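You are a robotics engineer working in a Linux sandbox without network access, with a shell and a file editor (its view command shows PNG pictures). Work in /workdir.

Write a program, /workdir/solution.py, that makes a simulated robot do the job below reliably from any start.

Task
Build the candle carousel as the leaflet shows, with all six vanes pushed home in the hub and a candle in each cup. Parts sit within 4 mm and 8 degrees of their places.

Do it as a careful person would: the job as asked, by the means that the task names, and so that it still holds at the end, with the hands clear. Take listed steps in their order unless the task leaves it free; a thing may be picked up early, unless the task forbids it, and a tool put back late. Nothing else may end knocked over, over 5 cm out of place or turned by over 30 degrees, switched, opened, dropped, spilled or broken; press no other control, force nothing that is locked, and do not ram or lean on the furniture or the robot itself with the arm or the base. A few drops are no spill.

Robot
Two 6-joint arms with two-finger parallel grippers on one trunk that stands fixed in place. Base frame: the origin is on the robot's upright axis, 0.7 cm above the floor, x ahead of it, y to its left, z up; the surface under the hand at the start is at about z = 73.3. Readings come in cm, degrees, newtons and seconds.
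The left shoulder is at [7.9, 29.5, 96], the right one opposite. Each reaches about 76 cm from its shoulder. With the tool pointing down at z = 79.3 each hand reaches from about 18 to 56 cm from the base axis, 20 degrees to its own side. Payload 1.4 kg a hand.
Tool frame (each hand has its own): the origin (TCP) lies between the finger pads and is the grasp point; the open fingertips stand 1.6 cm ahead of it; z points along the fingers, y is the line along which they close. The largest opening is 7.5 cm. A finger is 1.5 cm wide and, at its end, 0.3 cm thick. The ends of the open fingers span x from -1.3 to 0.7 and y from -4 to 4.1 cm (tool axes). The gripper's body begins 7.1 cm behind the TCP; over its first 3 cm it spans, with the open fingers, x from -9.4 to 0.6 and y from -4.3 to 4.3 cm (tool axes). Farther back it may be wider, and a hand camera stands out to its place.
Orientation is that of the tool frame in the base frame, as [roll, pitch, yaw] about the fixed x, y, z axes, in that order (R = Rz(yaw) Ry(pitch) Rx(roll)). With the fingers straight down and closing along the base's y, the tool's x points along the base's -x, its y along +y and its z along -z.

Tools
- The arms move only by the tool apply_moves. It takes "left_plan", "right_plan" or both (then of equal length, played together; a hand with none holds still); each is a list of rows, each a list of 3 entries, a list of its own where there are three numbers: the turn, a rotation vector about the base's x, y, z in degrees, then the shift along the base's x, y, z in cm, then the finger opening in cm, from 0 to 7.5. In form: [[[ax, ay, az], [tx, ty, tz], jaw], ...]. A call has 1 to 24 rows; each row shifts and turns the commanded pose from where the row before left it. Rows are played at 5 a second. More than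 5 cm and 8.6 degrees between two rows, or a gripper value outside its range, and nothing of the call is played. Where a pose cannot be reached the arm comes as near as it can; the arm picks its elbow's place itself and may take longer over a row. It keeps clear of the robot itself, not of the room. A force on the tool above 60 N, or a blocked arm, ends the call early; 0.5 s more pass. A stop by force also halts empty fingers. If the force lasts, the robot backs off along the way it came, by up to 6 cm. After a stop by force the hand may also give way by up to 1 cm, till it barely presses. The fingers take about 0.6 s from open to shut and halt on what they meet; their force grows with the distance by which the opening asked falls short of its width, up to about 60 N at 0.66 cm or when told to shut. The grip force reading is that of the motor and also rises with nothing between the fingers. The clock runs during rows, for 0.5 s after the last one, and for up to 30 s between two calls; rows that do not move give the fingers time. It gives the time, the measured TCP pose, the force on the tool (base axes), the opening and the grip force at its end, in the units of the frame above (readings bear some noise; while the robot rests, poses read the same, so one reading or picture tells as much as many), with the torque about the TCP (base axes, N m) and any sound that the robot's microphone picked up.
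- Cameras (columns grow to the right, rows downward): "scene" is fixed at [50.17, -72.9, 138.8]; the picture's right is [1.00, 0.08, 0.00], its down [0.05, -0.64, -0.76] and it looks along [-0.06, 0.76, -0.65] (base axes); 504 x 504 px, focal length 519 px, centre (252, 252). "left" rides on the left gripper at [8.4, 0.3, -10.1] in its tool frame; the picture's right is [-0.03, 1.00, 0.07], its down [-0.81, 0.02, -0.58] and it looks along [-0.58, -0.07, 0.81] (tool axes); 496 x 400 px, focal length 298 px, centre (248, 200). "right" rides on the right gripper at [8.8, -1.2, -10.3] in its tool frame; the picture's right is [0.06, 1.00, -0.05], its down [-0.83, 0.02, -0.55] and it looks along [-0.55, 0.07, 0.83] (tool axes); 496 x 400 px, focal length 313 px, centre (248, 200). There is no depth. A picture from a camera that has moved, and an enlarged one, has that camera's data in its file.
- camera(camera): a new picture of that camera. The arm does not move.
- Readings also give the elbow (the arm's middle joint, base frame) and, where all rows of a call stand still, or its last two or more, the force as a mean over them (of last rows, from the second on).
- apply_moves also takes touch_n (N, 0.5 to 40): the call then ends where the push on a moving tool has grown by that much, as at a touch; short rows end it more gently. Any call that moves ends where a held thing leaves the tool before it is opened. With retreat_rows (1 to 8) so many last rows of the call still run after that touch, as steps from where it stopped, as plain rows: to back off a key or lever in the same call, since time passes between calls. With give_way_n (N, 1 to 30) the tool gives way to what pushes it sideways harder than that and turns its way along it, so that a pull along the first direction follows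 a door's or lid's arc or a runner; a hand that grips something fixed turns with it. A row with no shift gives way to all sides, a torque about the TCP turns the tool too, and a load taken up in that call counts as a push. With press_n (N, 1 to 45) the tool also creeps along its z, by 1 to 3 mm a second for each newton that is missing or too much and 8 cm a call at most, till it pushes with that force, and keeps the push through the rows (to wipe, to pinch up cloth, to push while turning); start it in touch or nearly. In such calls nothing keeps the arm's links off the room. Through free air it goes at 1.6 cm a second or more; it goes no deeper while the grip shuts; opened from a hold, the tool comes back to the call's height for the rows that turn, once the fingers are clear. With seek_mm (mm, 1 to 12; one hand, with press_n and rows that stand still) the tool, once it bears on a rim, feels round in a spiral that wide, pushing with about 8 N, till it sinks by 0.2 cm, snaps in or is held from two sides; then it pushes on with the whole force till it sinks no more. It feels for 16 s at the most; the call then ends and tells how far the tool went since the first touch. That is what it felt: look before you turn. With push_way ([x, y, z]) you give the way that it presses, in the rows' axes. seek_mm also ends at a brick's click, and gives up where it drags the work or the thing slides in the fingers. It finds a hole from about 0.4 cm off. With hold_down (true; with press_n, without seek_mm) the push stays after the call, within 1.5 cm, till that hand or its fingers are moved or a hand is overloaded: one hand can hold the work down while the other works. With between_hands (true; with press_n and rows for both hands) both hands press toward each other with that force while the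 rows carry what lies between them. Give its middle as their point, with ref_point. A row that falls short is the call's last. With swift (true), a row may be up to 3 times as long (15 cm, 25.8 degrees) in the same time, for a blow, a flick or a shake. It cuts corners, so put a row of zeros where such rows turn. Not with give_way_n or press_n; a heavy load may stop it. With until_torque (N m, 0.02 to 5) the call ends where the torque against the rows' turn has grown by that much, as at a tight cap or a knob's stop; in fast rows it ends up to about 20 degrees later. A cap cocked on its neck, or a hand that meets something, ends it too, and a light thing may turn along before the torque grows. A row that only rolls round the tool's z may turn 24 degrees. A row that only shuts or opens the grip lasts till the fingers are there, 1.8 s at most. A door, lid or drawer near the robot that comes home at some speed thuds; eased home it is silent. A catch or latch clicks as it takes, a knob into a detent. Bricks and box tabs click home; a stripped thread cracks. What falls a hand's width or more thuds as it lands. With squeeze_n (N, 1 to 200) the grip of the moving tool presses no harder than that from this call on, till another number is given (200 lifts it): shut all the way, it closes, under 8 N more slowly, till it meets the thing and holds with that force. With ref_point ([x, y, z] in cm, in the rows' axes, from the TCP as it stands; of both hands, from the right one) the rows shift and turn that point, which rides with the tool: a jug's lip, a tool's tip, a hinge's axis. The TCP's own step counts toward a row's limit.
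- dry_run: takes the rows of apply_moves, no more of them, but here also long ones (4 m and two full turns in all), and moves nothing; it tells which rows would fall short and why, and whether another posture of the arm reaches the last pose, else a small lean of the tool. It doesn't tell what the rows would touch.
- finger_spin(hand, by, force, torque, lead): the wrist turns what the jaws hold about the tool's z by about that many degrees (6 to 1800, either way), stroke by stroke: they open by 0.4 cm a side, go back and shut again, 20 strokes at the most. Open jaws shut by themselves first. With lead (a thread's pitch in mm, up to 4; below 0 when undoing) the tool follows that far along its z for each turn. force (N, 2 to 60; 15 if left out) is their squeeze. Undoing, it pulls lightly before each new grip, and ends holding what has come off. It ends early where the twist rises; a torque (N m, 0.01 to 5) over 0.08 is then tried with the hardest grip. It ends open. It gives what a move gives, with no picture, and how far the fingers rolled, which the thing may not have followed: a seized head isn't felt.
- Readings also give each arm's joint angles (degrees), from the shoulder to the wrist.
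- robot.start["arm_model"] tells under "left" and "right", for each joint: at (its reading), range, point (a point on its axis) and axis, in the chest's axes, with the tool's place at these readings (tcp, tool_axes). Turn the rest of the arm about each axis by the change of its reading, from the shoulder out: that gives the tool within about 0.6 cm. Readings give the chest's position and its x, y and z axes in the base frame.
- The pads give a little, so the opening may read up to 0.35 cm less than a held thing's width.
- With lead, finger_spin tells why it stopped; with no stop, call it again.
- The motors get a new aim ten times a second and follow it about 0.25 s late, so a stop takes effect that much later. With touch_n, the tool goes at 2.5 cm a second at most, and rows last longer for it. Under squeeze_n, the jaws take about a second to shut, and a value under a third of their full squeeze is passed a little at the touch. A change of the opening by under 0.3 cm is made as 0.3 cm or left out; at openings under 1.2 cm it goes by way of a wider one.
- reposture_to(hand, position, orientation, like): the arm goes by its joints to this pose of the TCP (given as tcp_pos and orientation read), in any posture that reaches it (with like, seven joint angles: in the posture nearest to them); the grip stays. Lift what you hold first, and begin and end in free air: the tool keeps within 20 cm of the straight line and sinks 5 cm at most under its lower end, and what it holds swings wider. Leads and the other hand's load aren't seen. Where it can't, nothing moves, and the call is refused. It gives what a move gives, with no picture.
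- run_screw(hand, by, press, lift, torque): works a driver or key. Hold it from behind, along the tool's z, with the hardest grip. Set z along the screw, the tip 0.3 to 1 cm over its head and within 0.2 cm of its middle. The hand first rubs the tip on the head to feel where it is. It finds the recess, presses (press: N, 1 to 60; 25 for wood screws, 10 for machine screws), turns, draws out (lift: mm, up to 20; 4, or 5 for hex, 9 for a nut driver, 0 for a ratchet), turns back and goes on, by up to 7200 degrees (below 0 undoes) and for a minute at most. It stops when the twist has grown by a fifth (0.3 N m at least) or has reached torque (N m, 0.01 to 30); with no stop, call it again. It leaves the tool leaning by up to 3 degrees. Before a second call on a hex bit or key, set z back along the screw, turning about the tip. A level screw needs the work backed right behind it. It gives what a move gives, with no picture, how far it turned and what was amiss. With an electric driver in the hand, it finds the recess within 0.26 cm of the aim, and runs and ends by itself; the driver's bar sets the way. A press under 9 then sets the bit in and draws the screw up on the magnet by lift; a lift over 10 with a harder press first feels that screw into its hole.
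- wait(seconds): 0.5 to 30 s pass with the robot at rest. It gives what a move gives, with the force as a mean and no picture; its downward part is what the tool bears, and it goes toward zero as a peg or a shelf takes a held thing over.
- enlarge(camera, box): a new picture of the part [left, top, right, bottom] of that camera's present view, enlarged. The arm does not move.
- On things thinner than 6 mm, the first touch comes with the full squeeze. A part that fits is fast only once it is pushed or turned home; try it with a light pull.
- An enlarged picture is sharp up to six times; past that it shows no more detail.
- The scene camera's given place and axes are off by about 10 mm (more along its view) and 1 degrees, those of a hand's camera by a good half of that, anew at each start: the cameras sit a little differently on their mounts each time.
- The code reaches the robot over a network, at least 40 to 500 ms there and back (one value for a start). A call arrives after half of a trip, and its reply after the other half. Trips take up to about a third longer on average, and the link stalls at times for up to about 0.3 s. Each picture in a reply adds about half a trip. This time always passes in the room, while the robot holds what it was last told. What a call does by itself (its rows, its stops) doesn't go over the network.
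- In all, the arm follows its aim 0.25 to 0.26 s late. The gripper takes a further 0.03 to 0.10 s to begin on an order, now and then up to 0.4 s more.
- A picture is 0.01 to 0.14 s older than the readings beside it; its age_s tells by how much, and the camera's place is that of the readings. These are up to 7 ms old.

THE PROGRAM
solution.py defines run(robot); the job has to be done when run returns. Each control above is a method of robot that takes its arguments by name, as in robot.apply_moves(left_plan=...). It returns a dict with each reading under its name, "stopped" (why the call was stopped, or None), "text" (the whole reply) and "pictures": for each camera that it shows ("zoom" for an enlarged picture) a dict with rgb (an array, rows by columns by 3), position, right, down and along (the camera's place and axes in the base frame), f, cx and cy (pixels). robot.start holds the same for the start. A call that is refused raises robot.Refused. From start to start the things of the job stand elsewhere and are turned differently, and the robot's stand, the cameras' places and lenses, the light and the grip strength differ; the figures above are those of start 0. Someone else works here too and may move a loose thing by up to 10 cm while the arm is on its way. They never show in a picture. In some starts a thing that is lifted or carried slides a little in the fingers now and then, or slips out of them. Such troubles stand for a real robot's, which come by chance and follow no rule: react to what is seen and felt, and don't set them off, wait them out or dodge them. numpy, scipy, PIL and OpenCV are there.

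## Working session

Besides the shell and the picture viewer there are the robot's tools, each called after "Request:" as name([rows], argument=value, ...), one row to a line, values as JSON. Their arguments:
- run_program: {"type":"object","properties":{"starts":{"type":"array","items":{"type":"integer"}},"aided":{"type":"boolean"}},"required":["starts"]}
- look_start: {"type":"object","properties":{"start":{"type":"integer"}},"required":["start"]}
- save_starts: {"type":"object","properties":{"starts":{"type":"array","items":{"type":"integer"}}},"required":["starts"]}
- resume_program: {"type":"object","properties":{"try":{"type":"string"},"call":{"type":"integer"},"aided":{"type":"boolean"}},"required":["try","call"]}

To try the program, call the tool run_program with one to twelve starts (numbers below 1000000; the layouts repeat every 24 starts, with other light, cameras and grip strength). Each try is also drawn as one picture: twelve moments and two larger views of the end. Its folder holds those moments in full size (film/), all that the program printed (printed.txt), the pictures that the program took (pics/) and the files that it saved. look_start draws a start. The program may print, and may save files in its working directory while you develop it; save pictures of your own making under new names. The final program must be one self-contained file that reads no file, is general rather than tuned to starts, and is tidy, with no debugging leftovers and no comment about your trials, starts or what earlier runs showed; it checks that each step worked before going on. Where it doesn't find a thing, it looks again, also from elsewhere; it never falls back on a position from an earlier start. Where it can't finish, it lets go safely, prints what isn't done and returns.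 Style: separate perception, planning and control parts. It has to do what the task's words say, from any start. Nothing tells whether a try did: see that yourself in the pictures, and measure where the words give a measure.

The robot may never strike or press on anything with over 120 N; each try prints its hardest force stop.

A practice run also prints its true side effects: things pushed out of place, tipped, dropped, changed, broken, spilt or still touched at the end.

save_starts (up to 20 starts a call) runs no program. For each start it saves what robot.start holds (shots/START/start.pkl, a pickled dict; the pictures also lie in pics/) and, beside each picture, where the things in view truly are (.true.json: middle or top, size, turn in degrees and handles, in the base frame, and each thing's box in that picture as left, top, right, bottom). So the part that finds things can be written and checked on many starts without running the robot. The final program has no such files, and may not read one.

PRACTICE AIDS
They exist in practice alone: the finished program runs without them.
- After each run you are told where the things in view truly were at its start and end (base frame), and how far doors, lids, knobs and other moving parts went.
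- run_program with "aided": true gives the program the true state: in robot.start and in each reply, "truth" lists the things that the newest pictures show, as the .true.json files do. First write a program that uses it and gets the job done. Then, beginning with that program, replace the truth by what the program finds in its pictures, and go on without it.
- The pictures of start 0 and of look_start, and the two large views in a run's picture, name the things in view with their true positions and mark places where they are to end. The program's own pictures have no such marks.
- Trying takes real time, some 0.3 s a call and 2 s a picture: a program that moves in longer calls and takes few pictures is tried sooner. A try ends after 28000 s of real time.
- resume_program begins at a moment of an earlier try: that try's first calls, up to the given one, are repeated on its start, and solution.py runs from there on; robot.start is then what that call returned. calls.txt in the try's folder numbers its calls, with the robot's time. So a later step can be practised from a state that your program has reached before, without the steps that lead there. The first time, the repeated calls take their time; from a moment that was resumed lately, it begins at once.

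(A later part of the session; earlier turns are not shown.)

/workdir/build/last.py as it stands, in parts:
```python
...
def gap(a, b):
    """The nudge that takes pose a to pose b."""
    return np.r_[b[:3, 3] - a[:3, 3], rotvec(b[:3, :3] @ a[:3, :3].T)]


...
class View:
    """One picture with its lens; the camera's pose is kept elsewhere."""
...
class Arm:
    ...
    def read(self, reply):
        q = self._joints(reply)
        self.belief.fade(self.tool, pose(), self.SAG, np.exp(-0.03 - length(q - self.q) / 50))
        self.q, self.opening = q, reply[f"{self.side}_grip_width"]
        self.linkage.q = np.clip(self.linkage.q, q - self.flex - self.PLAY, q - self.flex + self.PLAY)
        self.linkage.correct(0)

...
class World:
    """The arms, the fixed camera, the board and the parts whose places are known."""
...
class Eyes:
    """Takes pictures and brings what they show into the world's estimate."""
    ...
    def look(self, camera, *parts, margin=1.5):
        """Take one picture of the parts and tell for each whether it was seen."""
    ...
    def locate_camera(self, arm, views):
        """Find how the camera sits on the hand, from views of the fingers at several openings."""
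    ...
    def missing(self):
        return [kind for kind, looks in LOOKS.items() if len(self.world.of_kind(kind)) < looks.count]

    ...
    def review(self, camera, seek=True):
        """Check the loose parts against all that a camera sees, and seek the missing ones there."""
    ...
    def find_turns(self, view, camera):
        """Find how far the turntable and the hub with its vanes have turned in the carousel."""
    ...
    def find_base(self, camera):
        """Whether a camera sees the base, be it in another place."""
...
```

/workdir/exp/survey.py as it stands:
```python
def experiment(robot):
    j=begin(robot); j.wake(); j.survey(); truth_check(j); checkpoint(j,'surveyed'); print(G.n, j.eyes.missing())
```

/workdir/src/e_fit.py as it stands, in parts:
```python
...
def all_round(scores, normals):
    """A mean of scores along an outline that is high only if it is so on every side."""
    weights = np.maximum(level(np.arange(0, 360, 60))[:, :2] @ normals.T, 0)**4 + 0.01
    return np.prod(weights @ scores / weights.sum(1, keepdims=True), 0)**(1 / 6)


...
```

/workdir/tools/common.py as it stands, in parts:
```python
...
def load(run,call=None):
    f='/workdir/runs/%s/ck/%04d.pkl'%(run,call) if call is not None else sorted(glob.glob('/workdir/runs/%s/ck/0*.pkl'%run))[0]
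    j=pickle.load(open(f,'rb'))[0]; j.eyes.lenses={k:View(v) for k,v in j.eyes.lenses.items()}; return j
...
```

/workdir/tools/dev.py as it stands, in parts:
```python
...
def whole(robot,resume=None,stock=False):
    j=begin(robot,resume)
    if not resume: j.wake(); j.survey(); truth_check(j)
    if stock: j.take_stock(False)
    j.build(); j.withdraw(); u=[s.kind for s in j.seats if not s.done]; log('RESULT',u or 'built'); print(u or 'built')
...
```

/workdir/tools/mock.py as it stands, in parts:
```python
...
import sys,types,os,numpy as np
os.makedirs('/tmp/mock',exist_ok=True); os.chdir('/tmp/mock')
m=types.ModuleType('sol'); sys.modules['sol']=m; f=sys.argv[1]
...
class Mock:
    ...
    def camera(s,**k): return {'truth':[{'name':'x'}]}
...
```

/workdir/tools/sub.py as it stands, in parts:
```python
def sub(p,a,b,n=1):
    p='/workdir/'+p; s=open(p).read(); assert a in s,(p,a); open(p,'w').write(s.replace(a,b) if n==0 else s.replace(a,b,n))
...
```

Request:
run_program(starts=[12,13,14,15,16,17,18,19,20,21,22,23], aided=true)

```text
start 12: the program ran to its end; ended at 10 s after 6 calls; force stops 0; side effects: none; picture: runs/029_start12/film.png
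truly, at the start (base frame, cm): carousel turntable middle [50.4, 28.2, 84.1], turned -177.0 degrees; carousel post middle [51.6, 43.3, 83.2], turned 69.0 degrees; carousel post middle [52.1, 37.6, 83.2], turned 136.0 degrees; carousel bridge middle [34.2, 12.9, 75.4], turned 93.0 degrees; vane hub middle [38.6, 26.9, 77.2], turned 104.0 degrees; carousel vane middle [34.5, -12.8, 75.5], turned -45.0 degrees; carousel vane middle [46.6, -11.6, 76.7], turned 99.0 degrees; carousel vane middle [62.7, -9.7, 74.7], turned -87.0 degrees; carousel vane middle [35.2, -24.0, 76.0], turned 172.0 degrees; carousel vane middle [47.9, -25.5, 76.7], turned 78.0 degrees; carousel vane middle [56.1, -23.5, 76.7], turned -85.0 degrees; carousel candle middle [36.8, 41.2, 77.5], turned -9.0 degrees; carousel candle middle [51.7, 47.9, 77.5], turned 86.0 degrees; carousel candle middle [46.1, 47.2, 77.5], turned -66.0 degrees; carousel candle middle [29.5, 17.4, 77.5], turned 155.0 degrees
truly, at the end (base frame, cm): carousel turntable middle [50.4, 28.2, 84.1], turned -177.0 degrees; carousel post middle [51.6, 43.3, 83.2], turned 69.0 degrees; carousel post middle [52.1, 37.6, 83.2], turned 136.0 degrees; carousel bridge middle [34.2, 12.9, 75.4], turned 93.0 degrees; vane hub middle [38.6, 26.9, 77.2], turned 104.0 degrees; carousel vane middle [34.5, -12.8, 75.5], turned -45.0 degrees; carousel vane middle [46.6, -11.6, 76.7], turned 99.0 degrees; carousel vane middle [62.7, -9.7, 74.7], turned -87.0 degrees; carousel vane middle [35.2, -24.0, 76.0], turned 172.0 degrees; carousel vane middle [47.9, -25.5, 76.7], turned 78.0 degrees; carousel vane middle [56.1, -23.5, 76.7], turned -85.0 degrees; carousel candle middle [36.8, 41.2, 77.5], turned -9.0 degrees; carousel candle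 middle [51.7, 47.9, 77.5], turned 86.0 degrees; carousel candle middle [46.1, 47.2, 77.5], turned -66.0 degrees; carousel candle middle [29.5, 17.4, 77.5], turned 155.0 degrees
                                                                                 ^^^^^^^^^^^^
  File "/workdir/build/sol_095011.py", line 561, in credit
    return min(self.merit, self.wholeness)
ValueError: The truth value of an array with more than one element is ambiguous. Use a.any() or a.all()

start 13: the program ran to its end; ended at 9 s after 6 calls; force stops 0; side effects: none; picture: runs/029_start13/film.png
truly, at the start (base frame, cm): carousel turntable middle [47.8, 31.2, 83.6], turned 102.0 degrees; carousel post middle [57.2, 42.4, 82.6], turned -36.0 degrees; carousel post middle [56.6, 36.7, 82.6], turned 165.0 degrees; carousel bridge middle [33.2, 16.1, 74.9], turned 82.0 degrees; vane hub middle [37.3, 32.4, 76.6], turned 113.0 degrees; carousel vane middle [34.3, -7.4, 76.1], turned -93.0 degrees; carousel vane middle [27.8, 4.9, 74.0], turned -92.0 degrees; carousel vane middle [55.1, -6.6, 75.3], turned -4.0 degrees; carousel vane middle [30.6, -24.1, 74.9], turned -67.0 degrees; carousel vane middle [41.2, -23.3, 76.1], turned -96.0 degrees; carousel vane middle [49.8, -24.2, 76.1], turned -96.0 degrees; carousel candle middle [51.4, 36.7, 76.9], turned 150.0 degrees; carousel candle middle [32.9, 37.9, 76.9], turned -126.0 degrees; carousel candle middle [32.1, 50.7, 76.0], turned 122.0 degrees; carousel project board middle [44.3, 8.6, 74.7], turned -96.0 degrees; carousel base middle [47.2, 8.3, 75.9], turned -96.0 degrees
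truly, at the end (base frame, cm): carousel turntable middle [47.8, 31.2, 83.6], turned 102.0 degrees; carousel post middle [57.2, 42.4, 82.6], turned -36.0 degrees; carousel post middle [56.6, 36.7, 82.6], turned 165.0 degrees; carousel bridge middle [33.2, 16.1, 74.9], turned 82.0 degrees; vane hub middle [37.3, 32.4, 76.6], turned 113.0 degrees; carousel vane middle [34.3, -7.4, 76.1], turned -93.0 degrees; carousel vane middle [27.8, 4.9, 74.0], turned -92.0 degrees; carousel vane middle [55.1, -6.6, 75.3], turned -4.0 degrees; carousel vane middle [30.6, -24.1, 74.9], turned -67.0 degrees; carousel vane middle [41.2, -23.3, 76.1], turned -96.0 degrees; carousel vane middle [49.8, -24.2, 76.1], turned -96.0 degrees; carousel candle middle [51.4, 36.7, 76.9], turned 150.0 degrees; carousel candle middle [32.9, 37.9, 76.9], turned -126.0 degrees; carousel candle middle [51.2, 41.2, 76.9], turned -68.0 degrees; carousel candle middle [32.1, 50.7, 76.0], turned 122.0 degrees; carousel project board middle [44.3, 8.6, 74.7], turned -96.0 degrees
                                                                                 ^^^^^^^^^^^^
  File "/workdir/build/sol_095011.py", line 561, in credit
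    return min(self.merit, self.wholeness)
ValueError: The truth value of an array with more than one element is ambiguous. Use a.any() or a.all()

start 14: the program ran to its end; ended at 8 s after 6 calls; force stops 0; side effects: none; picture: runs/029_start14/film.png
truly, at the start (base frame, cm): carousel turntable middle [52.8, 16.1, 85.2], turned -36.0 degrees; carousel post middle [55.1, 34.2, 84.2], turned 6.0 degrees; carousel post middle [55.2, 28.4, 84.2], turned -73.0 degrees; carousel bridge middle [34.1, -3.7, 76.3], turned -66.0 degrees; vane hub middle [35.3, 17.6, 78.1], turned -44.0 degrees; carousel vane middle [36.7, -23.0, 76.4], turned 163.0 degrees; carousel vane middle [50.2, -19.9, 76.3], turned 55.0 degrees; carousel vane middle [61.6, -22.3, 76.3], turned -79.0 degrees; carousel vane middle [35.1, -39.5, 76.3], turned 95.0 degrees; carousel vane middle [47.3, -34.3, 77.6], turned -88.0 degrees; carousel vane middle [56.7, -40.1, 76.3], turned 51.0 degrees; carousel candle middle [59.7, 18.5, 78.4], turned 102.0 degrees; carousel candle middle [48.6, 33.7, 78.4], turned -150.0 degrees; carousel candle middle [58.3, 23.6, 78.4], turned 41.0 degrees; carousel candle middle [48.2, 38.9, 78.4], turned 164.0 degrees; carousel project board middle [46.4, -1.6, 76.1], turned -88.0 degrees
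truly, at the end (base frame, cm): carousel turntable middle [52.8, 16.1, 85.2], turned -36.0 degrees; carousel post middle [55.1, 34.2, 84.2], turned 6.0 degrees; carousel post middle [55.2, 28.4, 84.2], turned -73.0 degrees; carousel bridge middle [34.1, -3.7, 76.3], turned -66.0 degrees; vane hub middle [35.3, 17.6, 78.1], turned -44.0 degrees; carousel vane middle [36.7, -23.0, 76.4], turned 163.0 degrees; carousel vane middle [50.2, -19.9, 76.3], turned 55.0 degrees; carousel vane middle [61.6, -22.3, 76.3], turned -79.0 degrees; carousel vane middle [35.1, -39.5, 76.3], turned 95.0 degrees; carousel vane middle [47.3, -34.3, 77.6], turned -88.0 degrees; carousel vane middle [56.7, -40.1, 76.3], turned 51.0 degrees; carousel candle middle [59.7, 18.5, 78.4], turned 102.0 degrees; carousel candle middle [48.6, 33.7, 78.4], turned -150.0 degrees; carousel candle middle [58.3, 23.6, 78.4], turned 41.0 degrees; carousel candle middle [48.2, 38.9, 78.4], turned 164.0 degrees; carousel project board middle [46.4, -1.6, 76.1], turned -88.0 degrees
                                                                                 ^^^^^^^^^^^^
  File "/workdir/build/sol_095011.py", line 561, in credit
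    return min(self.merit, self.wholeness)
ValueError: The truth value of an array with more than one element is ambiguous. Use a.any() or a.all()

start 15: the program ran to its end; ended at 9 s after 6 calls; force stops 0; side effects: none; picture: runs/029_start15/film.png
truly, at the start (base frame, cm): carousel turntable middle [50.0, 27.8, 83.9], turned 172.0 degrees; carousel post middle [54.3, 43.5, 82.9], turned 83.0 degrees; carousel post middle [54.1, 37.9, 82.9], turned -88.0 degrees; carousel bridge middle [30.5, 6.4, 75.4], turned -83.0 degrees; vane hub middle [38.6, 33.3, 77.1], turned -152.0 degrees; carousel vane middle [28.3, -9.1, 75.3], turned -34.0 degrees; carousel vane middle [43.3, -12.3, 75.4], turned 51.0 degrees; carousel vane middle [51.6, -9.4, 76.6], turned 95.0 degrees; carousel vane middle [34.1, -21.2, 76.6], turned 88.0 degrees; carousel vane middle [41.7, -28.5, 75.3], turned -79.0 degrees; carousel vane middle [50.9, -21.8, 76.6], turned -92.0 degrees; carousel candle middle [60.9, 50.6, 76.5], turned 92.0 degrees; carousel candle middle [29.7, 48.9, 76.5], turned 156.0 degrees; carousel candle middle [56.6, 41.1, 77.4], turned -104.0 degrees; carousel candle middle [32.3, 45.9, 77.4], turned 6.0 degrees
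truly, at the end (base frame, cm): carousel turntable middle [50.0, 27.8, 83.9], turned 172.0 degrees; carousel post middle [54.3, 43.5, 82.9], turned 83.0 degrees; carousel post middle [54.1, 37.9, 82.9], turned -88.0 degrees; carousel bridge middle [30.5, 6.4, 75.4], turned -83.0 degrees; vane hub middle [38.6, 33.3, 77.1], turned -152.0 degrees; carousel vane middle [28.3, -9.1, 75.3], turned -34.0 degrees; carousel vane middle [43.3, -12.3, 75.4], turned 51.0 degrees; carousel vane middle [51.6, -9.4, 76.6], turned 95.0 degrees; carousel vane middle [34.1, -21.2, 76.6], turned 88.0 degrees; carousel vane middle [41.7, -28.5, 75.3], turned -79.0 degrees; carousel vane middle [50.9, -21.8, 76.6], turned -92.0 degrees; carousel candle middle [60.9, 50.6, 76.5], turned 92.0 degrees; carousel candle middle [29.7, 48.9, 76.5], turned 156.0 degrees; carousel candle middle [56.6, 41.1, 77.4], turned -104.0 degrees; carousel candle middle [32.3, 45.9, 77.4], turned 6.0 degrees
                                                                                 ^^^^^^^^^^^^
  File "/workdir/build/sol_095011.py", line 561, in credit
    return min(self.merit, self.wholeness)
ValueError: The truth value of an array with more than one element is ambiguous. Use a.any() or a.all()

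start 16: the program ran to its end; ended at 8 s after 6 calls; force stops 0; side effects: none; picture: runs/029_start16/film.png
truly, at the start (base frame, cm): carousel turntable middle [55.1, 20.9, 84.7], turned 164.0 degrees; carousel post middle [56.1, 41.8, 83.7], turned 52.0 degrees; carousel post middle [56.7, 36.0, 83.7], turned 120.0 degrees; carousel bridge middle [33.9, 19.0, 75.8], turned 71.0 degrees; vane hub middle [43.5, 25.1, 77.6], turned -131.0 degrees; carousel vane middle [41.0, -11.2, 77.0], turned -168.0 degrees; carousel vane middle [51.5, -13.1, 77.1], turned -85.0 degrees; carousel vane middle [58.2, -10.4, 76.0], turned -81.0 degrees; carousel vane middle [43.6, -25.7, 77.1], turned -93.0 degrees; carousel vane middle [52.8, -27.2, 77.1], turned -85.0 degrees; carousel vane middle [62.7, -29.5, 75.9], turned -176.0 degrees; carousel candle middle [41.3, 42.8, 77.9], turned -129.0 degrees; carousel candle middle [65.4, 13.5, 77.1], turned -21.0 degrees; carousel candle middle [61.9, 30.2, 77.9], turned 156.0 degrees; carousel candle middle [48.7, 48.4, 77.1], turned 172.0 degrees
truly, at the end (base frame, cm): carousel turntable middle [55.1, 20.9, 84.7], turned 164.0 degrees; carousel post middle [56.1, 41.8, 83.7], turned 52.0 degrees; carousel post middle [56.7, 36.0, 83.7], turned 120.0 degrees; carousel bridge middle [33.9, 19.0, 75.8], turned 71.0 degrees; vane hub middle [43.5, 25.1, 77.6], turned -131.0 degrees; carousel vane middle [41.0, -11.2, 77.0], turned -168.0 degrees; carousel vane middle [51.5, -13.1, 77.1], turned -85.0 degrees; carousel vane middle [58.2, -10.4, 76.0], turned -81.0 degrees; carousel vane middle [43.6, -25.7, 77.1], turned -93.0 degrees; carousel vane middle [52.8, -27.2, 77.1], turned -85.0 degrees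; carousel vane middle [62.7, -29.5, 75.9], turned -176.0 degrees; carousel candle middle [41.3, 42.8, 77.9], turned -129.0 degrees; carousel candle middle [65.4, 13.5, 77.1], turned -21.0 degrees; carousel candle middle [61.9, 30.2, 77.9], turned 156.0 degrees; carousel candle middle [48.7, 48.4, 77.1], turned 172.0 degrees
                                                                                 ^^^^^^^^^^^^
  File "/workdir/build/sol_095011.py", line 561, in credit
    return min(self.merit, self.wholeness)
ValueError: The truth value of an array with more than one element is ambiguous. Use a.any() or a.all()

start 17: the program ran to its end; ended at 8 s after 6 calls; force stops 0; side effects: none; picture: runs/029_start17/film.png
truly, at the start (base frame, cm): carousel turntable middle [59.7, 19.7, 84.7], turned -47.0 degrees; carousel post middle [62.5, 36.6, 83.7], turned -90.0 degrees; carousel post middle [62.1, 31.0, 83.7], turned 63.0 degrees; carousel bridge middle [38.6, 2.4, 76.0], turned 67.0 degrees; vane hub middle [46.1, 23.2, 77.8], turned -39.0 degrees; carousel vane middle [33.4, -21.0, 75.6], turned -85.0 degrees; carousel vane middle [49.5, -15.3, 77.3], turned -94.0 degrees; carousel vane middle [58.0, -15.8, 77.3], turned -94.0 degrees; carousel vane middle [38.2, -32.9, 76.0], turned -29.0 degrees; carousel vane middle [48.5, -29.0, 77.3], turned -94.0 degrees; carousel vane middle [57.3, -30.3, 77.3], turned 66.0 degrees; carousel candle middle [38.8, 34.1, 78.1], turned -11.0 degrees; carousel candle middle [37.5, 44.8, 77.2], turned 157.0 degrees; carousel candle middle [60.6, 43.9, 77.2], turned 14.0 degrees; carousel candle middle [40.9, 17.5, 78.1], turned 4.0 degrees
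truly, at the end (base frame, cm): carousel turntable middle [59.7, 19.7, 84.7], turned -47.0 degrees; carousel post middle [62.5, 36.6, 83.7], turned -90.0 degrees; carousel post middle [62.1, 31.0, 83.7], turned 63.0 degrees; carousel bridge middle [38.6, 2.4, 76.0], turned 67.0 degrees; vane hub middle [46.1, 23.2, 77.8], turned -39.0 degrees; carousel vane middle [33.4, -21.0, 75.6], turned -85.0 degrees; carousel vane middle [49.5, -15.3, 77.3], turned -94.0 degrees; carousel vane middle [58.0, -15.8, 77.3], turned -94.0 degrees; carousel vane middle [38.2, -32.9, 76.0], turned -29.0 degrees; carousel vane middle [48.5, -29.0, 77.3], turned -94.0 degrees; carousel vane middle [57.3, -30.3, 77.3], turned 66.0 degrees; carousel candle middle [38.8, 34.1, 78.1], turned -11.0 degrees; carousel candle middle [37.5, 44.8, 77.2], turned 157.0 degrees; carousel candle middle [60.6, 43.9, 77.2], turned 14.0 degrees; carousel candle middle [40.9, 17.5, 78.1], turned 4.0 degrees
                                                                                 ^^^^^^^^^^^^
  File "/workdir/build/sol_095011.py", line 561, in credit
    return min(self.merit, self.wholeness)
ValueError: The truth value of an array with more than one element is ambiguous. Use a.any() or a.all()

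start 18: the program ran to its end; ended at 11 s after 6 calls; force stops 0; side effects: none; picture: runs/029_start18/film.png
truly, at the start (base frame, cm): carousel turntable middle [57.0, 24.2, 83.3], turned 60.0 degrees; carousel post middle [59.7, 41.4, 82.3], turned 82.0 degrees; carousel post middle [59.7, 35.9, 82.3], turned 70.0 degrees; carousel bridge middle [37.2, 21.8, 74.9], turned -101.0 degrees; vane hub middle [47.9, 20.7, 76.6], turned -175.0 degrees; carousel vane middle [34.1, 3.4, 74.4], turned 129.0 degrees; carousel vane middle [34.9, -20.9, 74.2], turned 82.0 degrees; carousel vane middle [52.9, -14.5, 74.9], turned 174.0 degrees; carousel vane middle [42.4, -22.0, 76.1], turned 82.0 degrees; carousel vane middle [50.9, -24.8, 76.1], turned 81.0 degrees; carousel vane middle [58.9, -23.4, 76.1], turned -90.0 degrees; carousel candle middle [35.6, 50.5, 76.0], turned 42.0 degrees; carousel candle middle [54.1, 45.6, 76.8], turned -75.0 degrees; carousel candle middle [54.0, 50.0, 76.0], turned -7.0 degrees; carousel candle middle [45.9, 44.7, 76.8], turned 170.0 degrees; carousel project board middle [50.5, 7.6, 74.7], turned -90.0 degrees
truly, at the end (base frame, cm): carousel turntable middle [57.0, 24.2, 83.3], turned 60.0 degrees; carousel post middle [59.7, 41.4, 82.3], turned 82.0 degrees; carousel post middle [59.7, 35.9, 82.3], turned 70.0 degrees; carousel bridge middle [37.2, 21.8, 74.9], turned -101.0 degrees; vane hub middle [47.9, 20.7, 76.6], turned -175.0 degrees; carousel vane middle [34.1, 3.4, 74.4], turned 129.0 degrees; carousel vane middle [34.9, -20.9, 74.2], turned 82.0 degrees; carousel vane middle [52.9, -14.5, 74.9], turned 174.0 degrees; carousel vane middle [42.4, -22.0, 76.1], turned 82.0 degrees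; carousel vane middle [50.9, -24.8, 76.1], turned 81.0 degrees; carousel vane middle [58.9, -23.4, 76.1], turned -90.0 degrees; carousel candle middle [35.6, 50.5, 76.0], turned 42.0 degrees; carousel candle middle [54.1, 45.6, 76.8], turned -75.0 degrees; carousel candle middle [54.0, 50.0, 76.0], turned -7.0 degrees; carousel candle middle [45.9, 44.7, 76.8], turned 170.0 degrees; carousel project board middle [50.5, 7.6, 74.7], turned -90.0 degrees
                                                                                 ^^^^^^^^^^^^
  File "/workdir/build/sol_095011.py", line 561, in credit
    return min(self.merit, self.wholeness)
ValueError: The truth value of an array with more than one element is ambiguous. Use a.any() or a.all()

start 19: the program ran to its end; ended at 8 s after 6 calls; force stops 0; side effects: none; picture: runs/029_start19/film.png
truly, at the start (base frame, cm): carousel turntable middle [49.4, 20.8, 85.1], turned 85.0 degrees; carousel post middle [49.3, 38.3, 84.1], turned -153.0 degrees; carousel post middle [49.7, 32.5, 84.1], turned -142.0 degrees; carousel bridge middle [31.9, 7.7, 76.4], turned 86.0 degrees; vane hub middle [35.9, 23.3, 78.2], turned 53.0 degrees; carousel vane middle [31.1, -12.6, 76.4], turned 117.0 degrees; carousel vane middle [43.0, -15.2, 77.6], turned -87.0 degrees; carousel vane middle [51.6, -14.7, 77.6], turned -87.0 degrees; carousel vane middle [35.1, -32.4, 76.6], turned 9.0 degrees; carousel vane middle [43.8, -29.0, 77.6], turned -87.0 degrees; carousel vane middle [54.6, -31.3, 76.4], turned -10.0 degrees; carousel candle middle [55.7, 38.1, 77.6], turned 74.0 degrees; carousel candle middle [48.7, 43.3, 78.4], turned 52.0 degrees; carousel candle middle [23.8, 42.3, 77.6], turned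 92.0 degrees; carousel candle middle [42.4, 41.8, 78.4], turned -127.0 degrees; carousel project board middle [41.9, 2.9, 76.2], turned -87.0 degrees
truly, at the end (base frame, cm): carousel turntable middle [49.4, 20.8, 85.1], turned 85.0 degrees; carousel post middle [49.3, 38.3, 84.1], turned -153.0 degrees; carousel post middle [49.7, 32.5, 84.1], turned -142.0 degrees; carousel bridge middle [31.9, 7.7, 76.4], turned 86.0 degrees; vane hub middle [35.9, 23.3, 78.2], turned 53.0 degrees; carousel vane middle [31.1, -12.6, 76.4], turned 117.0 degrees; carousel vane middle [43.0, -15.2, 77.6], turned -87.0 degrees; carousel vane middle [51.6, -14.7, 77.6], turned -87.0 degrees; carousel vane middle [35.1, -32.4, 76.6], turned 9.0 degrees; carousel vane middle [43.8, -29.0, 77.6], turned -87.0 degrees; carousel vane middle [54.6, -31.3, 76.4], turned -10.0 degrees; carousel candle middle [55.7, 38.1, 77.6], turned 74.0 degrees; carousel candle middle [48.7, 43.3, 78.4], turned 52.0 degrees; carousel candle middle [23.8, 42.3, 77.6], turned 92.0 degrees; carousel candle middle [42.4, 41.8, 78.4], turned -127.0 degrees; carousel project board middle [41.9, 2.9, 76.2], turned -87.0 degrees
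                                                                                 ^^^^^^^^^^^^
  File "/workdir/build/sol_095011.py", line 561, in credit
    return min(self.merit, self.wholeness)
ValueError: The truth value of an array with more than one element is ambiguous. Use a.any() or a.all()

start 20: the program ran to its end; ended at 11 s after 6 calls; force stops 0; side effects: none; picture: runs/029_start20/film.png
truly, at the start (base frame, cm): carousel turntable middle [52.5, 22.9, 85.5], turned -135.0 degrees; carousel post middle [55.9, 41.7, 84.5], turned -76.0 degrees; carousel post middle [56.4, 35.8, 84.5], turned -12.0 degrees; carousel bridge middle [30.4, 31.3, 76.2], turned -76.0 degrees; vane hub middle [39.0, 23.5, 78.3], turned -142.0 degrees; carousel vane middle [54.7, -14.3, 77.4], turned -21.0 degrees; carousel vane middle [34.2, 14.1, 76.4], turned 179.0 degrees; carousel vane middle [63.7, -10.4, 76.5], turned 113.0 degrees; carousel vane middle [38.6, -33.7, 76.5], turned 113.0 degrees; carousel vane middle [53.2, -28.6, 76.5], turned -89.0 degrees; carousel vane middle [61.0, -35.1, 76.4], turned -67.0 degrees; carousel candle middle [33.5, 5.9, 78.6], turned 170.0 degrees; carousel candle middle [40.9, 33.2, 78.6], turned -17.0 degrees; carousel candle middle [60.7, 41.1, 78.6], turned -125.0 degrees; carousel candle middle [59.7, 27.9, 78.6], turned 106.0 degrees; carousel project board middle [48.6, 4.8, 76.2], turned -86.0 degrees
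truly, at the end (base frame, cm): carousel turntable middle [52.5, 22.9, 85.5], turned -135.0 degrees; carousel post middle [55.9, 41.7, 84.5], turned -76.0 degrees; carousel post middle [56.4, 35.8, 84.5], turned -12.0 degrees; carousel bridge middle [30.4, 31.3, 76.2], turned -76.0 degrees; vane hub middle [39.0, 23.5, 78.3], turned -142.0 degrees; carousel vane middle [54.7, -14.3, 77.4], turned -21.0 degrees; carousel vane middle [34.2, 14.1, 76.4], turned 179.0 degrees; carousel vane middle [63.7, -10.4, 76.5], turned 113.0 degrees; carousel vane middle [38.6, -33.7, 76.5], turned 113.0 degrees; carousel vane middle [53.2, -28.6, 76.5], turned -89.0 degrees; carousel vane middle [61.0, -35.1, 76.4], turned -67.0 degrees; carousel candle middle [33.5, 5.9, 78.6], turned 170.0 degrees; carousel candle middle [40.9, 33.2, 78.6], turned -17.0 degrees; carousel candle middle [60.7, 41.1, 78.6], turned -125.0 degrees; carousel candle middle [59.7, 27.9, 78.6], turned 106.0 degrees
                                                                                 ^^^^^^^^^^^^
  File "/workdir/build/sol_095011.py", line 561, in credit
    return min(self.merit, self.wholeness)
ValueError: The truth value of an array with more than one element is ambiguous. Use a.any() or a.all()

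start 21: the program ran to its end; ended at 7 s after 6 calls; force stops 0; side effects: none; picture: runs/029_start21/film.png
truly, at the start (base frame, cm): carousel turntable middle [50.8, 23.5, 84.1], turned 77.0 degrees; carousel post middle [53.0, 41.2, 83.2], turned -36.0 degrees; carousel post middle [52.8, 35.6, 83.2], turned -118.0 degrees; carousel bridge middle [29.8, 17.9, 75.6], turned 99.0 degrees; vane hub middle [41.0, 26.7, 77.3], turned -155.0 degrees; carousel vane middle [33.8, -10.3, 76.8], turned 88.0 degrees; carousel vane middle [43.1, -9.1, 76.8], turned -162.0 degrees; carousel vane middle [58.0, -13.1, 74.9], turned -100.0 degrees; carousel vane middle [33.2, -24.1, 76.8], turned -118.0 degrees; carousel vane middle [41.9, -24.1, 76.8], turned -92.0 degrees; carousel vane middle [53.2, -30.4, 75.6], turned 86.0 degrees; carousel candle middle [38.9, 37.9, 77.6], turned 43.0 degrees; carousel candle middle [56.0, 34.4, 77.6], turned 122.0 degrees; carousel candle middle [46.6, 49.4, 76.8], turned -126.0 degrees; carousel candle middle [47.0, 34.6, 77.6], turned -101.0 degrees; carousel project board middle [42.7, 7.3, 75.4], turned -92.0 degrees
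truly, at the end (base frame, cm): carousel turntable middle [50.8, 23.5, 84.1], turned 77.0 degrees; carousel post middle [53.0, 41.2, 83.2], turned -36.0 degrees; carousel post middle [52.8, 35.6, 83.2], turned -118.0 degrees; carousel bridge middle [29.8, 17.9, 75.6], turned 99.0 degrees; vane hub middle [41.0, 26.7, 77.3], turned -155.0 degrees; carousel vane middle [33.8, -10.3, 76.8], turned 88.0 degrees; carousel vane middle [43.1, -9.1, 76.8], turned -162.0 degrees; carousel vane middle [58.0, -13.1, 74.9], turned -100.0 degrees; carousel vane middle [33.2, -24.1, 76.8], turned -118.0 degrees; carousel vane middle [41.9, -24.1, 76.8], turned -92.0 degrees; carousel vane middle [53.2, -30.4, 75.6], turned 86.0 degrees; carousel candle middle [38.9, 37.9, 77.6], turned 43.0 degrees; carousel candle middle [56.0, 34.4, 77.6], turned 122.0 degrees; carousel candle middle [46.6, 49.4, 76.8], turned -126.0 degrees; carousel candle middle [47.0, 34.6, 77.6], turned -101.0 degrees; carousel project board middle [42.7, 7.3, 75.4], turned -92.0 degrees
                                                                                 ^^^^^^^^^^^^
  File "/workdir/build/sol_095011.py", line 561, in credit
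    return min(self.merit, self.wholeness)
ValueError: The truth value of an array with more than one element is ambiguous. Use a.any() or a.all()

start 22: the program ran to its end; ended at 8 s after 6 calls; force stops 0; side effects: none; picture: runs/029_start22/film.png
truly, at the start (base frame, cm): carousel turntable middle [65.7, 22.0, 83.3], turned 38.0 degrees; carousel post middle [67.2, 36.4, 82.4], turned 147.0 degrees; carousel post middle [66.6, 30.7, 82.4], turned -147.0 degrees; carousel bridge middle [42.7, 11.3, 74.6], turned -90.0 degrees; vane hub middle [52.8, 16.2, 76.4], turned 70.0 degrees; carousel vane middle [40.0, -13.2, 75.0], turned -32.0 degrees; carousel vane middle [52.2, -15.6, 75.9], turned -96.0 degrees; carousel vane middle [60.8, -16.5, 75.9], turned -96.0 degrees; carousel vane middle [38.7, -35.3, 74.6], turned -144.0 degrees; carousel vane middle [50.8, -29.5, 75.9], turned -96.0 degrees; carousel vane middle [62.6, -29.4, 74.6], turned -103.0 degrees; carousel candle middle [50.8, 32.5, 76.7], turned -121.0 degrees; carousel candle middle [47.8, 41.1, 76.7], turned 155.0 degrees; carousel candle middle [49.3, 23.8, 76.7], turned 131.0 degrees; carousel candle middle [52.7, 35.5, 76.7], turned -125.0 degrees; carousel project board middle [54.1, 2.6, 74.4], turned -96.0 degrees
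truly, at the end (base frame, cm): carousel turntable middle [65.7, 22.0, 83.3], turned 38.0 degrees; carousel post middle [67.2, 36.4, 82.4], turned 147.0 degrees; carousel post middle [66.6, 30.7, 82.4], turned -147.0 degrees; carousel bridge middle [42.7, 11.3, 74.6], turned -90.0 degrees; vane hub middle [52.8, 16.2, 76.4], turned 70.0 degrees; carousel vane middle [40.0, -13.2, 75.0], turned -32.0 degrees; carousel vane middle [52.2, -15.6, 75.9], turned -96.0 degrees; carousel vane middle [60.8, -16.5, 75.9], turned -96.0 degrees; carousel vane middle [38.7, -35.3, 74.6], turned -144.0 degrees; carousel vane middle [50.8, -29.5, 75.9], turned -96.0 degrees; carousel vane middle [62.6, -29.4, 74.6], turned -103.0 degrees; carousel candle middle [50.8, 32.5, 76.7], turned -121.0 degrees; carousel candle middle [47.8, 41.1, 76.7], turned 155.0 degrees; carousel candle middle [49.3, 23.8, 76.7], turned 131.0 degrees; carousel candle middle [52.7, 35.5, 76.7], turned -125.0 degrees; carousel project board middle [54.1, 2.6, 74.4], turned -96.0 degrees
                                                                                 ^^^^^^^^^^^^
  File "/workdir/build/sol_095011.py", line 561, in credit
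    return min(self.merit, self.wholeness)
ValueError: The truth value of an array with more than one element is ambiguous. Use a.any() or a.all()

start 23: the program ran to its end; ended at 10 s after 6 calls; force stops 0; side effects: none; picture: runs/029_start23/film.png
truly, at the start (base frame, cm): carousel turntable middle [51.6, 26.4, 85.3], turned -53.0 degrees; carousel post middle [52.0, 44.7, 84.3], turned -11.0 degrees; carousel post middle [52.0, 38.7, 84.3], turned -15.0 degrees; carousel bridge middle [26.3, 21.4, 76.1], turned -96.0 degrees; vane hub middle [39.6, 26.0, 78.1], turned 20.0 degrees; carousel vane middle [31.4, -13.5, 76.4], turned 6.0 degrees; carousel vane middle [42.3, -8.9, 77.6], turned 99.0 degrees; carousel vane middle [51.1, -10.3, 77.6], turned -90.0 degrees; carousel vane middle [33.4, -26.2, 77.6], turned -62.0 degrees; carousel vane middle [42.2, -24.7, 77.6], turned -90.0 degrees; carousel vane middle [50.9, -26.4, 77.6], turned -53.0 degrees; carousel candle middle [27.3, 39.5, 78.4], turned -107.0 degrees; carousel candle middle [56.5, 33.4, 78.4], turned -39.0 degrees; carousel candle middle [26.7, 51.4, 77.5], turned 153.0 degrees; carousel candle middle [55.5, 45.4, 78.4], turned -26.0 degrees; carousel project board middle [42.2, 8.5, 76.1], turned -90.0 degrees
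truly, at the end (base frame, cm): carousel turntable middle [51.6, 26.4, 85.3], turned -53.0 degrees; carousel post middle [52.0, 44.7, 84.3], turned -11.0 degrees; carousel post middle [52.0, 38.7, 84.3], turned -15.0 degrees; carousel bridge middle [26.3, 21.4, 76.1], turned -96.0 degrees; vane hub middle [39.6, 26.0, 78.1], turned 20.0 degrees; carousel vane middle [31.4, -13.5, 76.4], turned 6.0 degrees; carousel vane middle [42.3, -8.9, 77.6], turned 99.0 degrees; carousel vane middle [51.1, -10.3, 77.6], turned -90.0 degrees; carousel vane middle [33.4, -26.2, 77.6], turned -62.0 degrees; carousel vane middle [42.2, -24.7, 77.6], turned -90.0 degrees; carousel vane middle [50.9, -26.4, 77.6], turned -53.0 degrees; carousel candle middle [27.3, 39.5, 78.4], turned -107.0 degrees; carousel candle middle [56.5, 33.4, 78.4], turned -39.0 degrees; carousel candle middle [26.7, 51.4, 77.5], turned 153.0 degrees; carousel candle middle [55.5, 45.4, 78.4], turned -26.0 degrees; carousel project board middle [42.2, 8.5, 76.1], turned -90.0 degrees
                                                                                 ^^^^^^^^^^^^
  File "/workdir/build/sol_095011.py", line 561, in credit
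    return min(self.merit, self.wholeness)
ValueError: The truth value of an array with more than one element is ambiguous. Use a.any() or a.all()
```

```bash
cd /workdir; python - <<'E'
exec(open('tools/sub.py').read())
sub('src/e_fit.py','np.prod(weights @ scores / weights.sum(1, keepdims=True), 0)','np.prod((weights / weights.sum(1, keepdims=True)) @ scores, 0)')
E
cat > tools/pre.py <<'E'
# pre-flight: replays the start of run 027_start7 (wake + panorama) with the current build; later pictures are crops of the panorama
import sys,types,os,json,pickle,cv2,glob,numpy as np
os.makedirs('/tmp/pre',exist_ok=True); os.chdir('/tmp/pre')
m=types.ModuleType('sol'); sys.modules['sol']=m; f='/workdir/build/last.py'
exec(compile(open(f).read(),f,'exec'),m.__dict__)
w,v,cam,a,k=pickle.load(open('/workdir/runs/027_start7/ck/disc0016.pkl','rb'))
e=m.Eyes.__new__(m.Eyes); e.world=w; V=m.View(v); e.snap=lambda *a: V; e.panorama=e.snap; e.lenses={'scene':V}
e.review(cam); print('missing',e.missing(), e.look(cam,*w.parts[:3]), e.find_base(cam)); e.find_turns(V,cam); e.review(cam)
st=pickle.load(open('/workdir/shots/7/start.pkl','rb')); e.world=m.World(st); arm=e.world.arms[0]; views=[]
for n,o in ((2,2),(4,4.5),(6,7.5)):
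    j=json.load(open('/workdir/runs/027_start7/pics/%03d_zoom.json'%n)); j=j.get('camera',j); views.append((m.View(dict(rgb=cv2.imread('/workdir/runs/027_start7/pics/%03d_zoom.png'%n)[:,:,::-1],f=st['pictures']['left']['f'],cx=248,cy=200)),o))
e.locate_camera(arm,views); print('mount diff',m.gap(arm.camera.local,w.arms[0].camera.local))
E
cat > exp/m1.py <<'E'
def experiment(robot):
    r,n=os.environ['CK'].split('/'); n=int(n) if n else int(sorted(os.listdir('/workdir/runs/%s/ck'%r))[0][:4]); whole(robot,(r,n))
E
sed -i "s#os.makedirs('/tmp/mock',exist_ok=True); os.chdir('/tmp/mock')#d='/tmp/mock/'+os.environ.get('CK','x/').split('/')[0]; os.makedirs(d,exist_ok=True); os.chdir(d)#" tools/mock.py
cat > tools/mocks.sh <<'E'
#!/bin/bash
# usage: mocks.sh run/ [run/call ...]  : whole job on the kinematic mock from checkpoints
cd /workdir; cat src/*.py tools/dev.py exp/m1.py > build/mock.py
export OMP_NUM_THREADS=1 OPENBLAS_NUM_THREADS=1
printf '%s\n' "$@" | xargs -P2 -I{} bash -c 'CK={} timeout 280 python tools/mock.py /workdir/build/mock.py 2>&1 | sort | uniq -c | tr -s " \n" " " | cut -c1-400 | sed "s#^#{}#"; echo' | grep .
E
chmod +x tools/mocks.sh
tools/mk.sh 1500 exp/survey.py; timeout 200 python tools/pre.py; grep "vet" /tmp/pre/log.txt | cut -c8- | tr -s ' \n' ' '; echo; time tools/mocks.sh 027_start{1,2,3,6,7,8,9}/
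```

```text
missing [] [True, True, True] True
 vet scene base True [0.87, 0.89] vet scene turntable True [0.95, 0.61] vet scene post True [0.91, 0.91] vet scene post True [0.86, 0.84] vet scene hub True [1.0, 0.94] vet scene bridge True [0.99, 1.0] vet scene vane True [0.89, 0.47] vet scene vane True [0.91, 0.42] vet scene vane True [0.81, 0.28] vet scene vane True [0.8, 0.43] vet scene vane True [0.8, 0.45] vet scene vane True [0.84, 0.51] vet scene candle True [1.0, 1.0] vet scene candle True [1.0, 1.0] vet scene candle True [1.0, 1.0] vet scene candle True [1.0, 1.0] 
027_start2/ 1 built 1 rows 5418 pics 342 
027_start1/ 1 built 1 rows 5312 pics 356 
027_start6/ 8 Setback: there is no way to grasp a candle. 1 ['candle', 'candle', 'candle', 'candle', 'post', 'post', 'bridge', 'hub', 'vane', 'vane', 'vane', 'vane', 'vane', 'vane'] 1 rows 284 pics 32 
027_start3/ 8 Setback: there is no way to grasp a vane. 1 ['vane'] 1 rows 4718 pics 325 
027_start7/ 11 Setback: there is no way to grasp a vane. 1 ['vane', 'vane'] 1 rows 4099 pics 306 
027_start8/ 8 Setback: there is no way to grasp a vane. 1 ['vane'] 1 rows 4648 pics 314 
027_start9/ 1 built 1 rows 5132 pics 334 Traceback (most recent call last):
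  File "/workdir/tools/pre.py", line 11, in <module>
    j=json.load(open('/workdir/runs/027_start7/pics/%03d_zoom.json'%n)); j=j.get('camera',j); views.append((m.View(dict(rgb=cv2.imread('/workdir/runs/027_start7/pics/%03d_zoom.png'%n)[:,:,::-1],f=st['pictures']['left']['f'],cx=248,cy=200)),o))
                ~~~~^^^^^^^^^^^^^^^^^^^^^^^^^^^^^^^^^^^^^^^^^^^^^^^^^^
FileNotFoundError: [Errno 2] No such file or directory: '/workdir/runs/027_start7/pics/004_zoom.json'

real	2m8.432s
user	3m42.539s
sys	0m2.109s
```

```bash
cd /workdir; ls runs/027_start7/pics | head -16 | tr '\n' ' '; sed -i 's/for n,o in ((2,2),(4,4.5),(6,7.5)):/for n,o in zip([int(os.path.basename(x)[:3]) for x in sorted(glob.glob("\/workdir\/runs\/027_start7\/pics\/*zoom.png"))],(2,4.5,7.5)):/' tools/pre.py; for s in 1 6 3 7 8; do echo == $s; grep "PLAN\|TAKE" /tmp/mock/027_start$s/log.txt | grep -v "hub.*-0.91\|9.05 0" | sed 's/^[0-9]* [0-9]*s *//; s/  */ /g' | awk '/PLAN/{printf "\n%s %s %s|", $2,$NF,($5=="None"?"":"relay")} /TAKE/{$1=""; printf "%s", $0}' | cut -c1-200; done; timeout 200 python tools/pre.py
```

```text
000_left.json 000_left.png 000_right.json 000_right.png 000_scene.json 000_scene.png 002_zoom.json 002_zoom.png 005_zoom.json 005_zoom.png 007_zoom.json 007_zoom.png 010_zoom.json 010_zoom.png 012_zoom.json 012_zoom.png == 1

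0.3 0.2s | left turntable [61.09 23.23 84.26] cost 0.1 tilt 30 yaw -7 [ 0 0 15] [-0.33 0. 0.56]
2.1 1.4s | right candle [42.16 26.45 77.63] cost 1.0 tilt 51 yaw 60 [0. 0. 3.3] [-0.33 0. 0.56]
1.3 0.6s | left candle [46.71 33.06 77.61] cost 0.1 tilt 30 yaw 1 [0. 0. 3.3] [-0.33 0. 0.56]
0.7 0.4s | left candle [53.94 38.92 77.52] cost 0.0 tilt 15 yaw 23 [0. 0. 3.3] [-0.33 0. 0.56]
6.5 0.2s | left candle [66.82 32.78 77.37] cost 2.2 tilt 46 yaw -119 [0. 0. 3.3] [-0.33 0. 0.56]
0.3 0.1s | left post [62.9 34.46 83.27] cost 0.2 tilt 35 yaw -0 [ 0 0 13] [-0.33 0. 0.56]
0.3 0.0s | left post [63.3 40.32 83.09] cost 0.2 tilt 35 yaw 0 [ 0 0 13] [-0.33 0. 0.56]
8.5 1.2s relay| left bridge [41.31 15.71 75.53] cost 1.4 tilt 3 yaw -97 [0. 0. 0.55] [0.03 0. 1.49] right bridge [35.51 11.08 86.73] cost 0.1 tilt 55 yaw -210 [-3.3 -0.4 0.55] [-0.33 0. 0.56]
2.3 0.2s | left hub [49.11 27.48 77.32] cost 0.4 tilt 40 yaw -2 [0. 0. 3.83] [-0.15 0. 1.03]
10.8 1.6s relay| right vane [ 51.02 -25.86 76.68] cost 0.0 tilt 6 yaw -98 [2.75 0. 0. ] [-0.22 0. 0.84]
11.4 1.4s relay| right vane [ 40.13 -33.17 75.84] cost 0.2 tilt 5 yaw 78 [2.75 0. 0. ] [-0.22 0. 0.84]
11.4 1.3s relay| right vane [ 50.81 -12.83 76.8 ] cost 0.7 tilt 15 yaw 87 [3.3 0. 0. ] [-0.22 0. 0.84]
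11.8 1.3s relay| right vane [ 59.48 -13.26 76.74] cost 0.0 tilt 16 yaw -93 [2.75 0. 0. ] [-0.22 0. 0.84]
13.7 1.0s relay| right vane [ 40.21 -14.13 75.62] cost 2.8 tilt 2 yaw -67 [2.75 0. 0. ] [0.03 0. 1.49]
15.2 0.5s relay| right vane [ 59.4 -36.28 75.31] cost 4.0 tilt 13 yaw -45 [3.3 0. 0. ] [0.03 0. 1.49]
2.3 0.1s | left hub [54.31 6.44 95.45] cost 0.2 tilt 35 yaw -18 [0. 0. 3.83] [-0.15 0. 1.03]
== 6

0.1 0.2s | left turntable [50.9 17.21 83.14] cost 0.0 tilt 25 yaw -17 [ 0 0 15] [-0.33 0. 0.56]
== 3

0.8 0.2s | left turntable [60.87 11.36 83.68] cost 0.7 tilt 45 yaw -21 [ 0 0 15] [-0.33 0. 0.56]
2.5 1.2s | right candle [44.25 26.62 77.12] cost 1.2 tilt 55 yaw 48 [0. 0. 3.3] [-0.33 0. 0.56]
2.1 0.5s | left candle [50.01 21.42 77.17] cost 0.4 tilt 40 yaw 0 [0. 0. 3.3] [-0.33 0. 0.56]
1.3 0.3s | left candle [43.22 31.84 77.12] cost 0.1 tilt 30 yaw 0 [0. 0. 3.3] [-0.33 0. 0.56]
3.9 0.2s | left candle [68.78 16.63 77.11] cost 1.0 tilt 50 yaw 24 [0. 0. 3.3] [-0.33 0. 0.56]
1.1 0.1s | left post [65.47 27.93 82.65] cost 1.0 tilt 50 yaw 0 [ 0 0 13] [-0.33 0. 0.56]
0.5 0.0s | left post [64.91 22.32 82.72] cost 0.2 tilt 35 yaw 0 [ 0 0 13] [-0.33 0. 0.56]
8.1 1.9s relay| right bridge [42.54 2.22 75.12] cost 1.2 tilt 5 yaw 84 [0. 0. 0.55] [0.03 0. 1.49] left bridge [ 43.89 -11.64 85.98] cost 0.1 tilt 79 yaw -163 [ 3.3 -0.4 0.55] [-0.33 0. 0.56]
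2.6 0.2s | right hub [49.81 14.67 76.88] cost 0.4 tilt 40 yaw 53 [0. 0. 3.83] [-0.15 0. 1.03]
11.5 0.8s relay| right vane [ 49.87 -36.7 76.32] cost 0.0 tilt 1 yaw 85 [2.75 0. 0. ] [-0.22 0. 0.84]
12.7 0.9s relay| right vane [ 51.15 -23.15 76.34] cost 0.7 tilt 15 yaw 85 [3.3 0. 0. ] [-0.22 0. 0.84]
13.0 0.9s relay| right vane [ 58.3 -37.52 76.31] cost 0.0 tilt 16 yaw 85 [2.75 0. 0. ] [-0.22 0. 0.84]
15.2 1.0s relay| right vane [ 37.18 -41.51 75.02] cost 3.3 tilt 4 yaw -52 [2.75 0. 0. ] [0.03 0. 1.49]
22.9 0.8s relay| right vane [ 36.28 -13.02 74.41] cost 3.3 tilt 8 yaw 89 [2.75 0. 0. ] [0.03 0. 1.49]
== 7

0.1 0.2s | left turntable [52.21 28.22 84.38] cost 0.0 tilt 20 yaw -0 [ 0 0 15] [-0.33 0. 0.56]
0.9 0.9s | left candle [41.57 35.94 77.75] cost 0.0 tilt 20 yaw 0 [0. 0. 3.3] [-0.33 0. 0.56]
0.6 0.6s | left candle [35.58 10.44 77.82] cost 0.1 tilt 10 yaw -35 [0. 0. 3.3] [-0.33 0. 0.56]
0.7 0.5s | left candle [42.47 48.46 77.6 ] cost 0.1 tilt 10 yaw -12 [0. 0. 3.3] [-0.33 0. 0.56]
0.9 0.3s | left candle [45.35 47.55 77.64] cost 0.1 tilt 10 yaw 61 [0. 0. 3.3] [-0.33 0. 0.56]
0.2 0.1s | left post [54.11 41.16 83.33] cost 0.0 tilt 20 yaw -0 [ 0 0 13] [-0.33 0. 0.56]
0.1 0.0s | left post [53.69 46.93 83.27] cost 0.0 tilt 20 yaw 37 [ 0 0 13] [-0.33 0. 0.56]
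5.2 0.3s | left bridge [36.73 40.56 75.65] cost 1.1 tilt 30 yaw 90 [0. 0. 0.55] [0.03 0. 1.49]
1.7 0.1s | left hub [41.27 29.6 77.48] cost 0.0 tilt 26 yaw 26 [0. 0. 3.83] [-0.15 0. 1.03]
10.3 0.8s relay| right vane [ 49.2 -21.12 76.94] cost 0.0 tilt 5 yaw -266 [2.75 0. 0. ] [-0.22 0. 0.84]
11.2 0.9s relay| right vane [39.86 -6.84 77.05] cost 0.8 tilt 21 yaw 14 [2.75 0. 0. ] [-0.22 0. 0.84]
11.6 0.9s relay| right vane [ 57.85 -20.45 76.89] cost 0.0 tilt 17 yaw -266 [2.75 0. 0. ] [-0.22 0. 0.84]
15.5 0.8s relay| right vane [ 41.58 -26.66 75.96] cost 2.9 tilt 2 yaw -101 [3.3 0. 0. ] [-0.06 0. 1.26]
1.7 0.1s | left hub [49.35 12.06 95.59] cost 0.0 tilt 25 yaw -30 [0. 0. 3.83] [-0.15 0. 1.03]
== 8

0.4 0.2s | left turntable [55.79 18.76 84.12] cost 0.2 tilt 35 yaw -18 [ 0 0 15] [-0.33 0. 0.56]
1.1 1.3s | right candle [30.43 15.03 76.52] cost 0.0 tilt 25 yaw 73 [0. 0. 3.3] [-0.33 0. 0.56]
1.1 0.4s | left candle [37.16 36.98 77.18] cost 0.0 tilt 25 yaw -1 [0. 0. 3.3] [-0.33 0. 0.56]
0.9 0.3s | left candle [50.23 25.16 77.43] cost 0.0 tilt 20 yaw -37 [0. 0. 3.3] [-0.33 0. 0.56]
5.9 0.3s | left candle [57.22 28.23 77.25] cost 3.4 tilt 51 yaw 71 [0. 0. 3.3] [-0.12 0. 1.12]
0.6 0.1s | left post [55.43 30.93 83.12] cost 0.4 tilt 40 yaw -1 [ 0 0 13] [-0.33 0. 0.56]
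0.1 0.0s | left post [55.04 36.81 82.96] cost 0.0 tilt 20 yaw -1 [ 0 0 13] [-0.33 0. 0.56]
7.7 1.8s | right bridge [32.83 -5.96 74.9 ] cost 2.7 tilt 45 yaw -265 [-3.5 0. 0.55] [0.03 0. 1.49]
2.1 0.2s | right hub [41.1 14.82 77.09] cost 0.2 tilt 35 yaw 59 [0. 0. 3.83] [-0.15 0. 1.03]
10.1 0.5s relay| right vane [ 40.93 -18.43 76.56] cost 0.0 tilt 5 yaw -265 [2.75 0. 0. ] [-0.22 0. 0.84]
10.2 0.5s relay| right vane [ 50.74 -31.75 76.54] cost 0.0 tilt 5 yaw -265 [2.75 0. 0. ] [-0.22 0. 0.84]
10.5 0.5s relay| right vane [ 49.6 -17.75 76.58] cost 0.1 tilt 15 yaw -265 [2.75 0. 0. ] [-0.22 0. 0.84]
11.7 0.9s relay| right vane [ 39.85 -32.77 76.15] cost 1.4 tilt 5 yaw 30 [1.8 0. 0. ] [-0.22 0. 0.84]
14.4 0.8s relay| right vane [ 57.9 -33.98 75.34] cost 3.0 tilt 20 yaw -69 [2.75 0. 0. ] [0.03 0. 1.49]
missing [] [True, True, True] True
mount diff [ 0.01  0.   -0.02 -0.    0.    0.  ]
```

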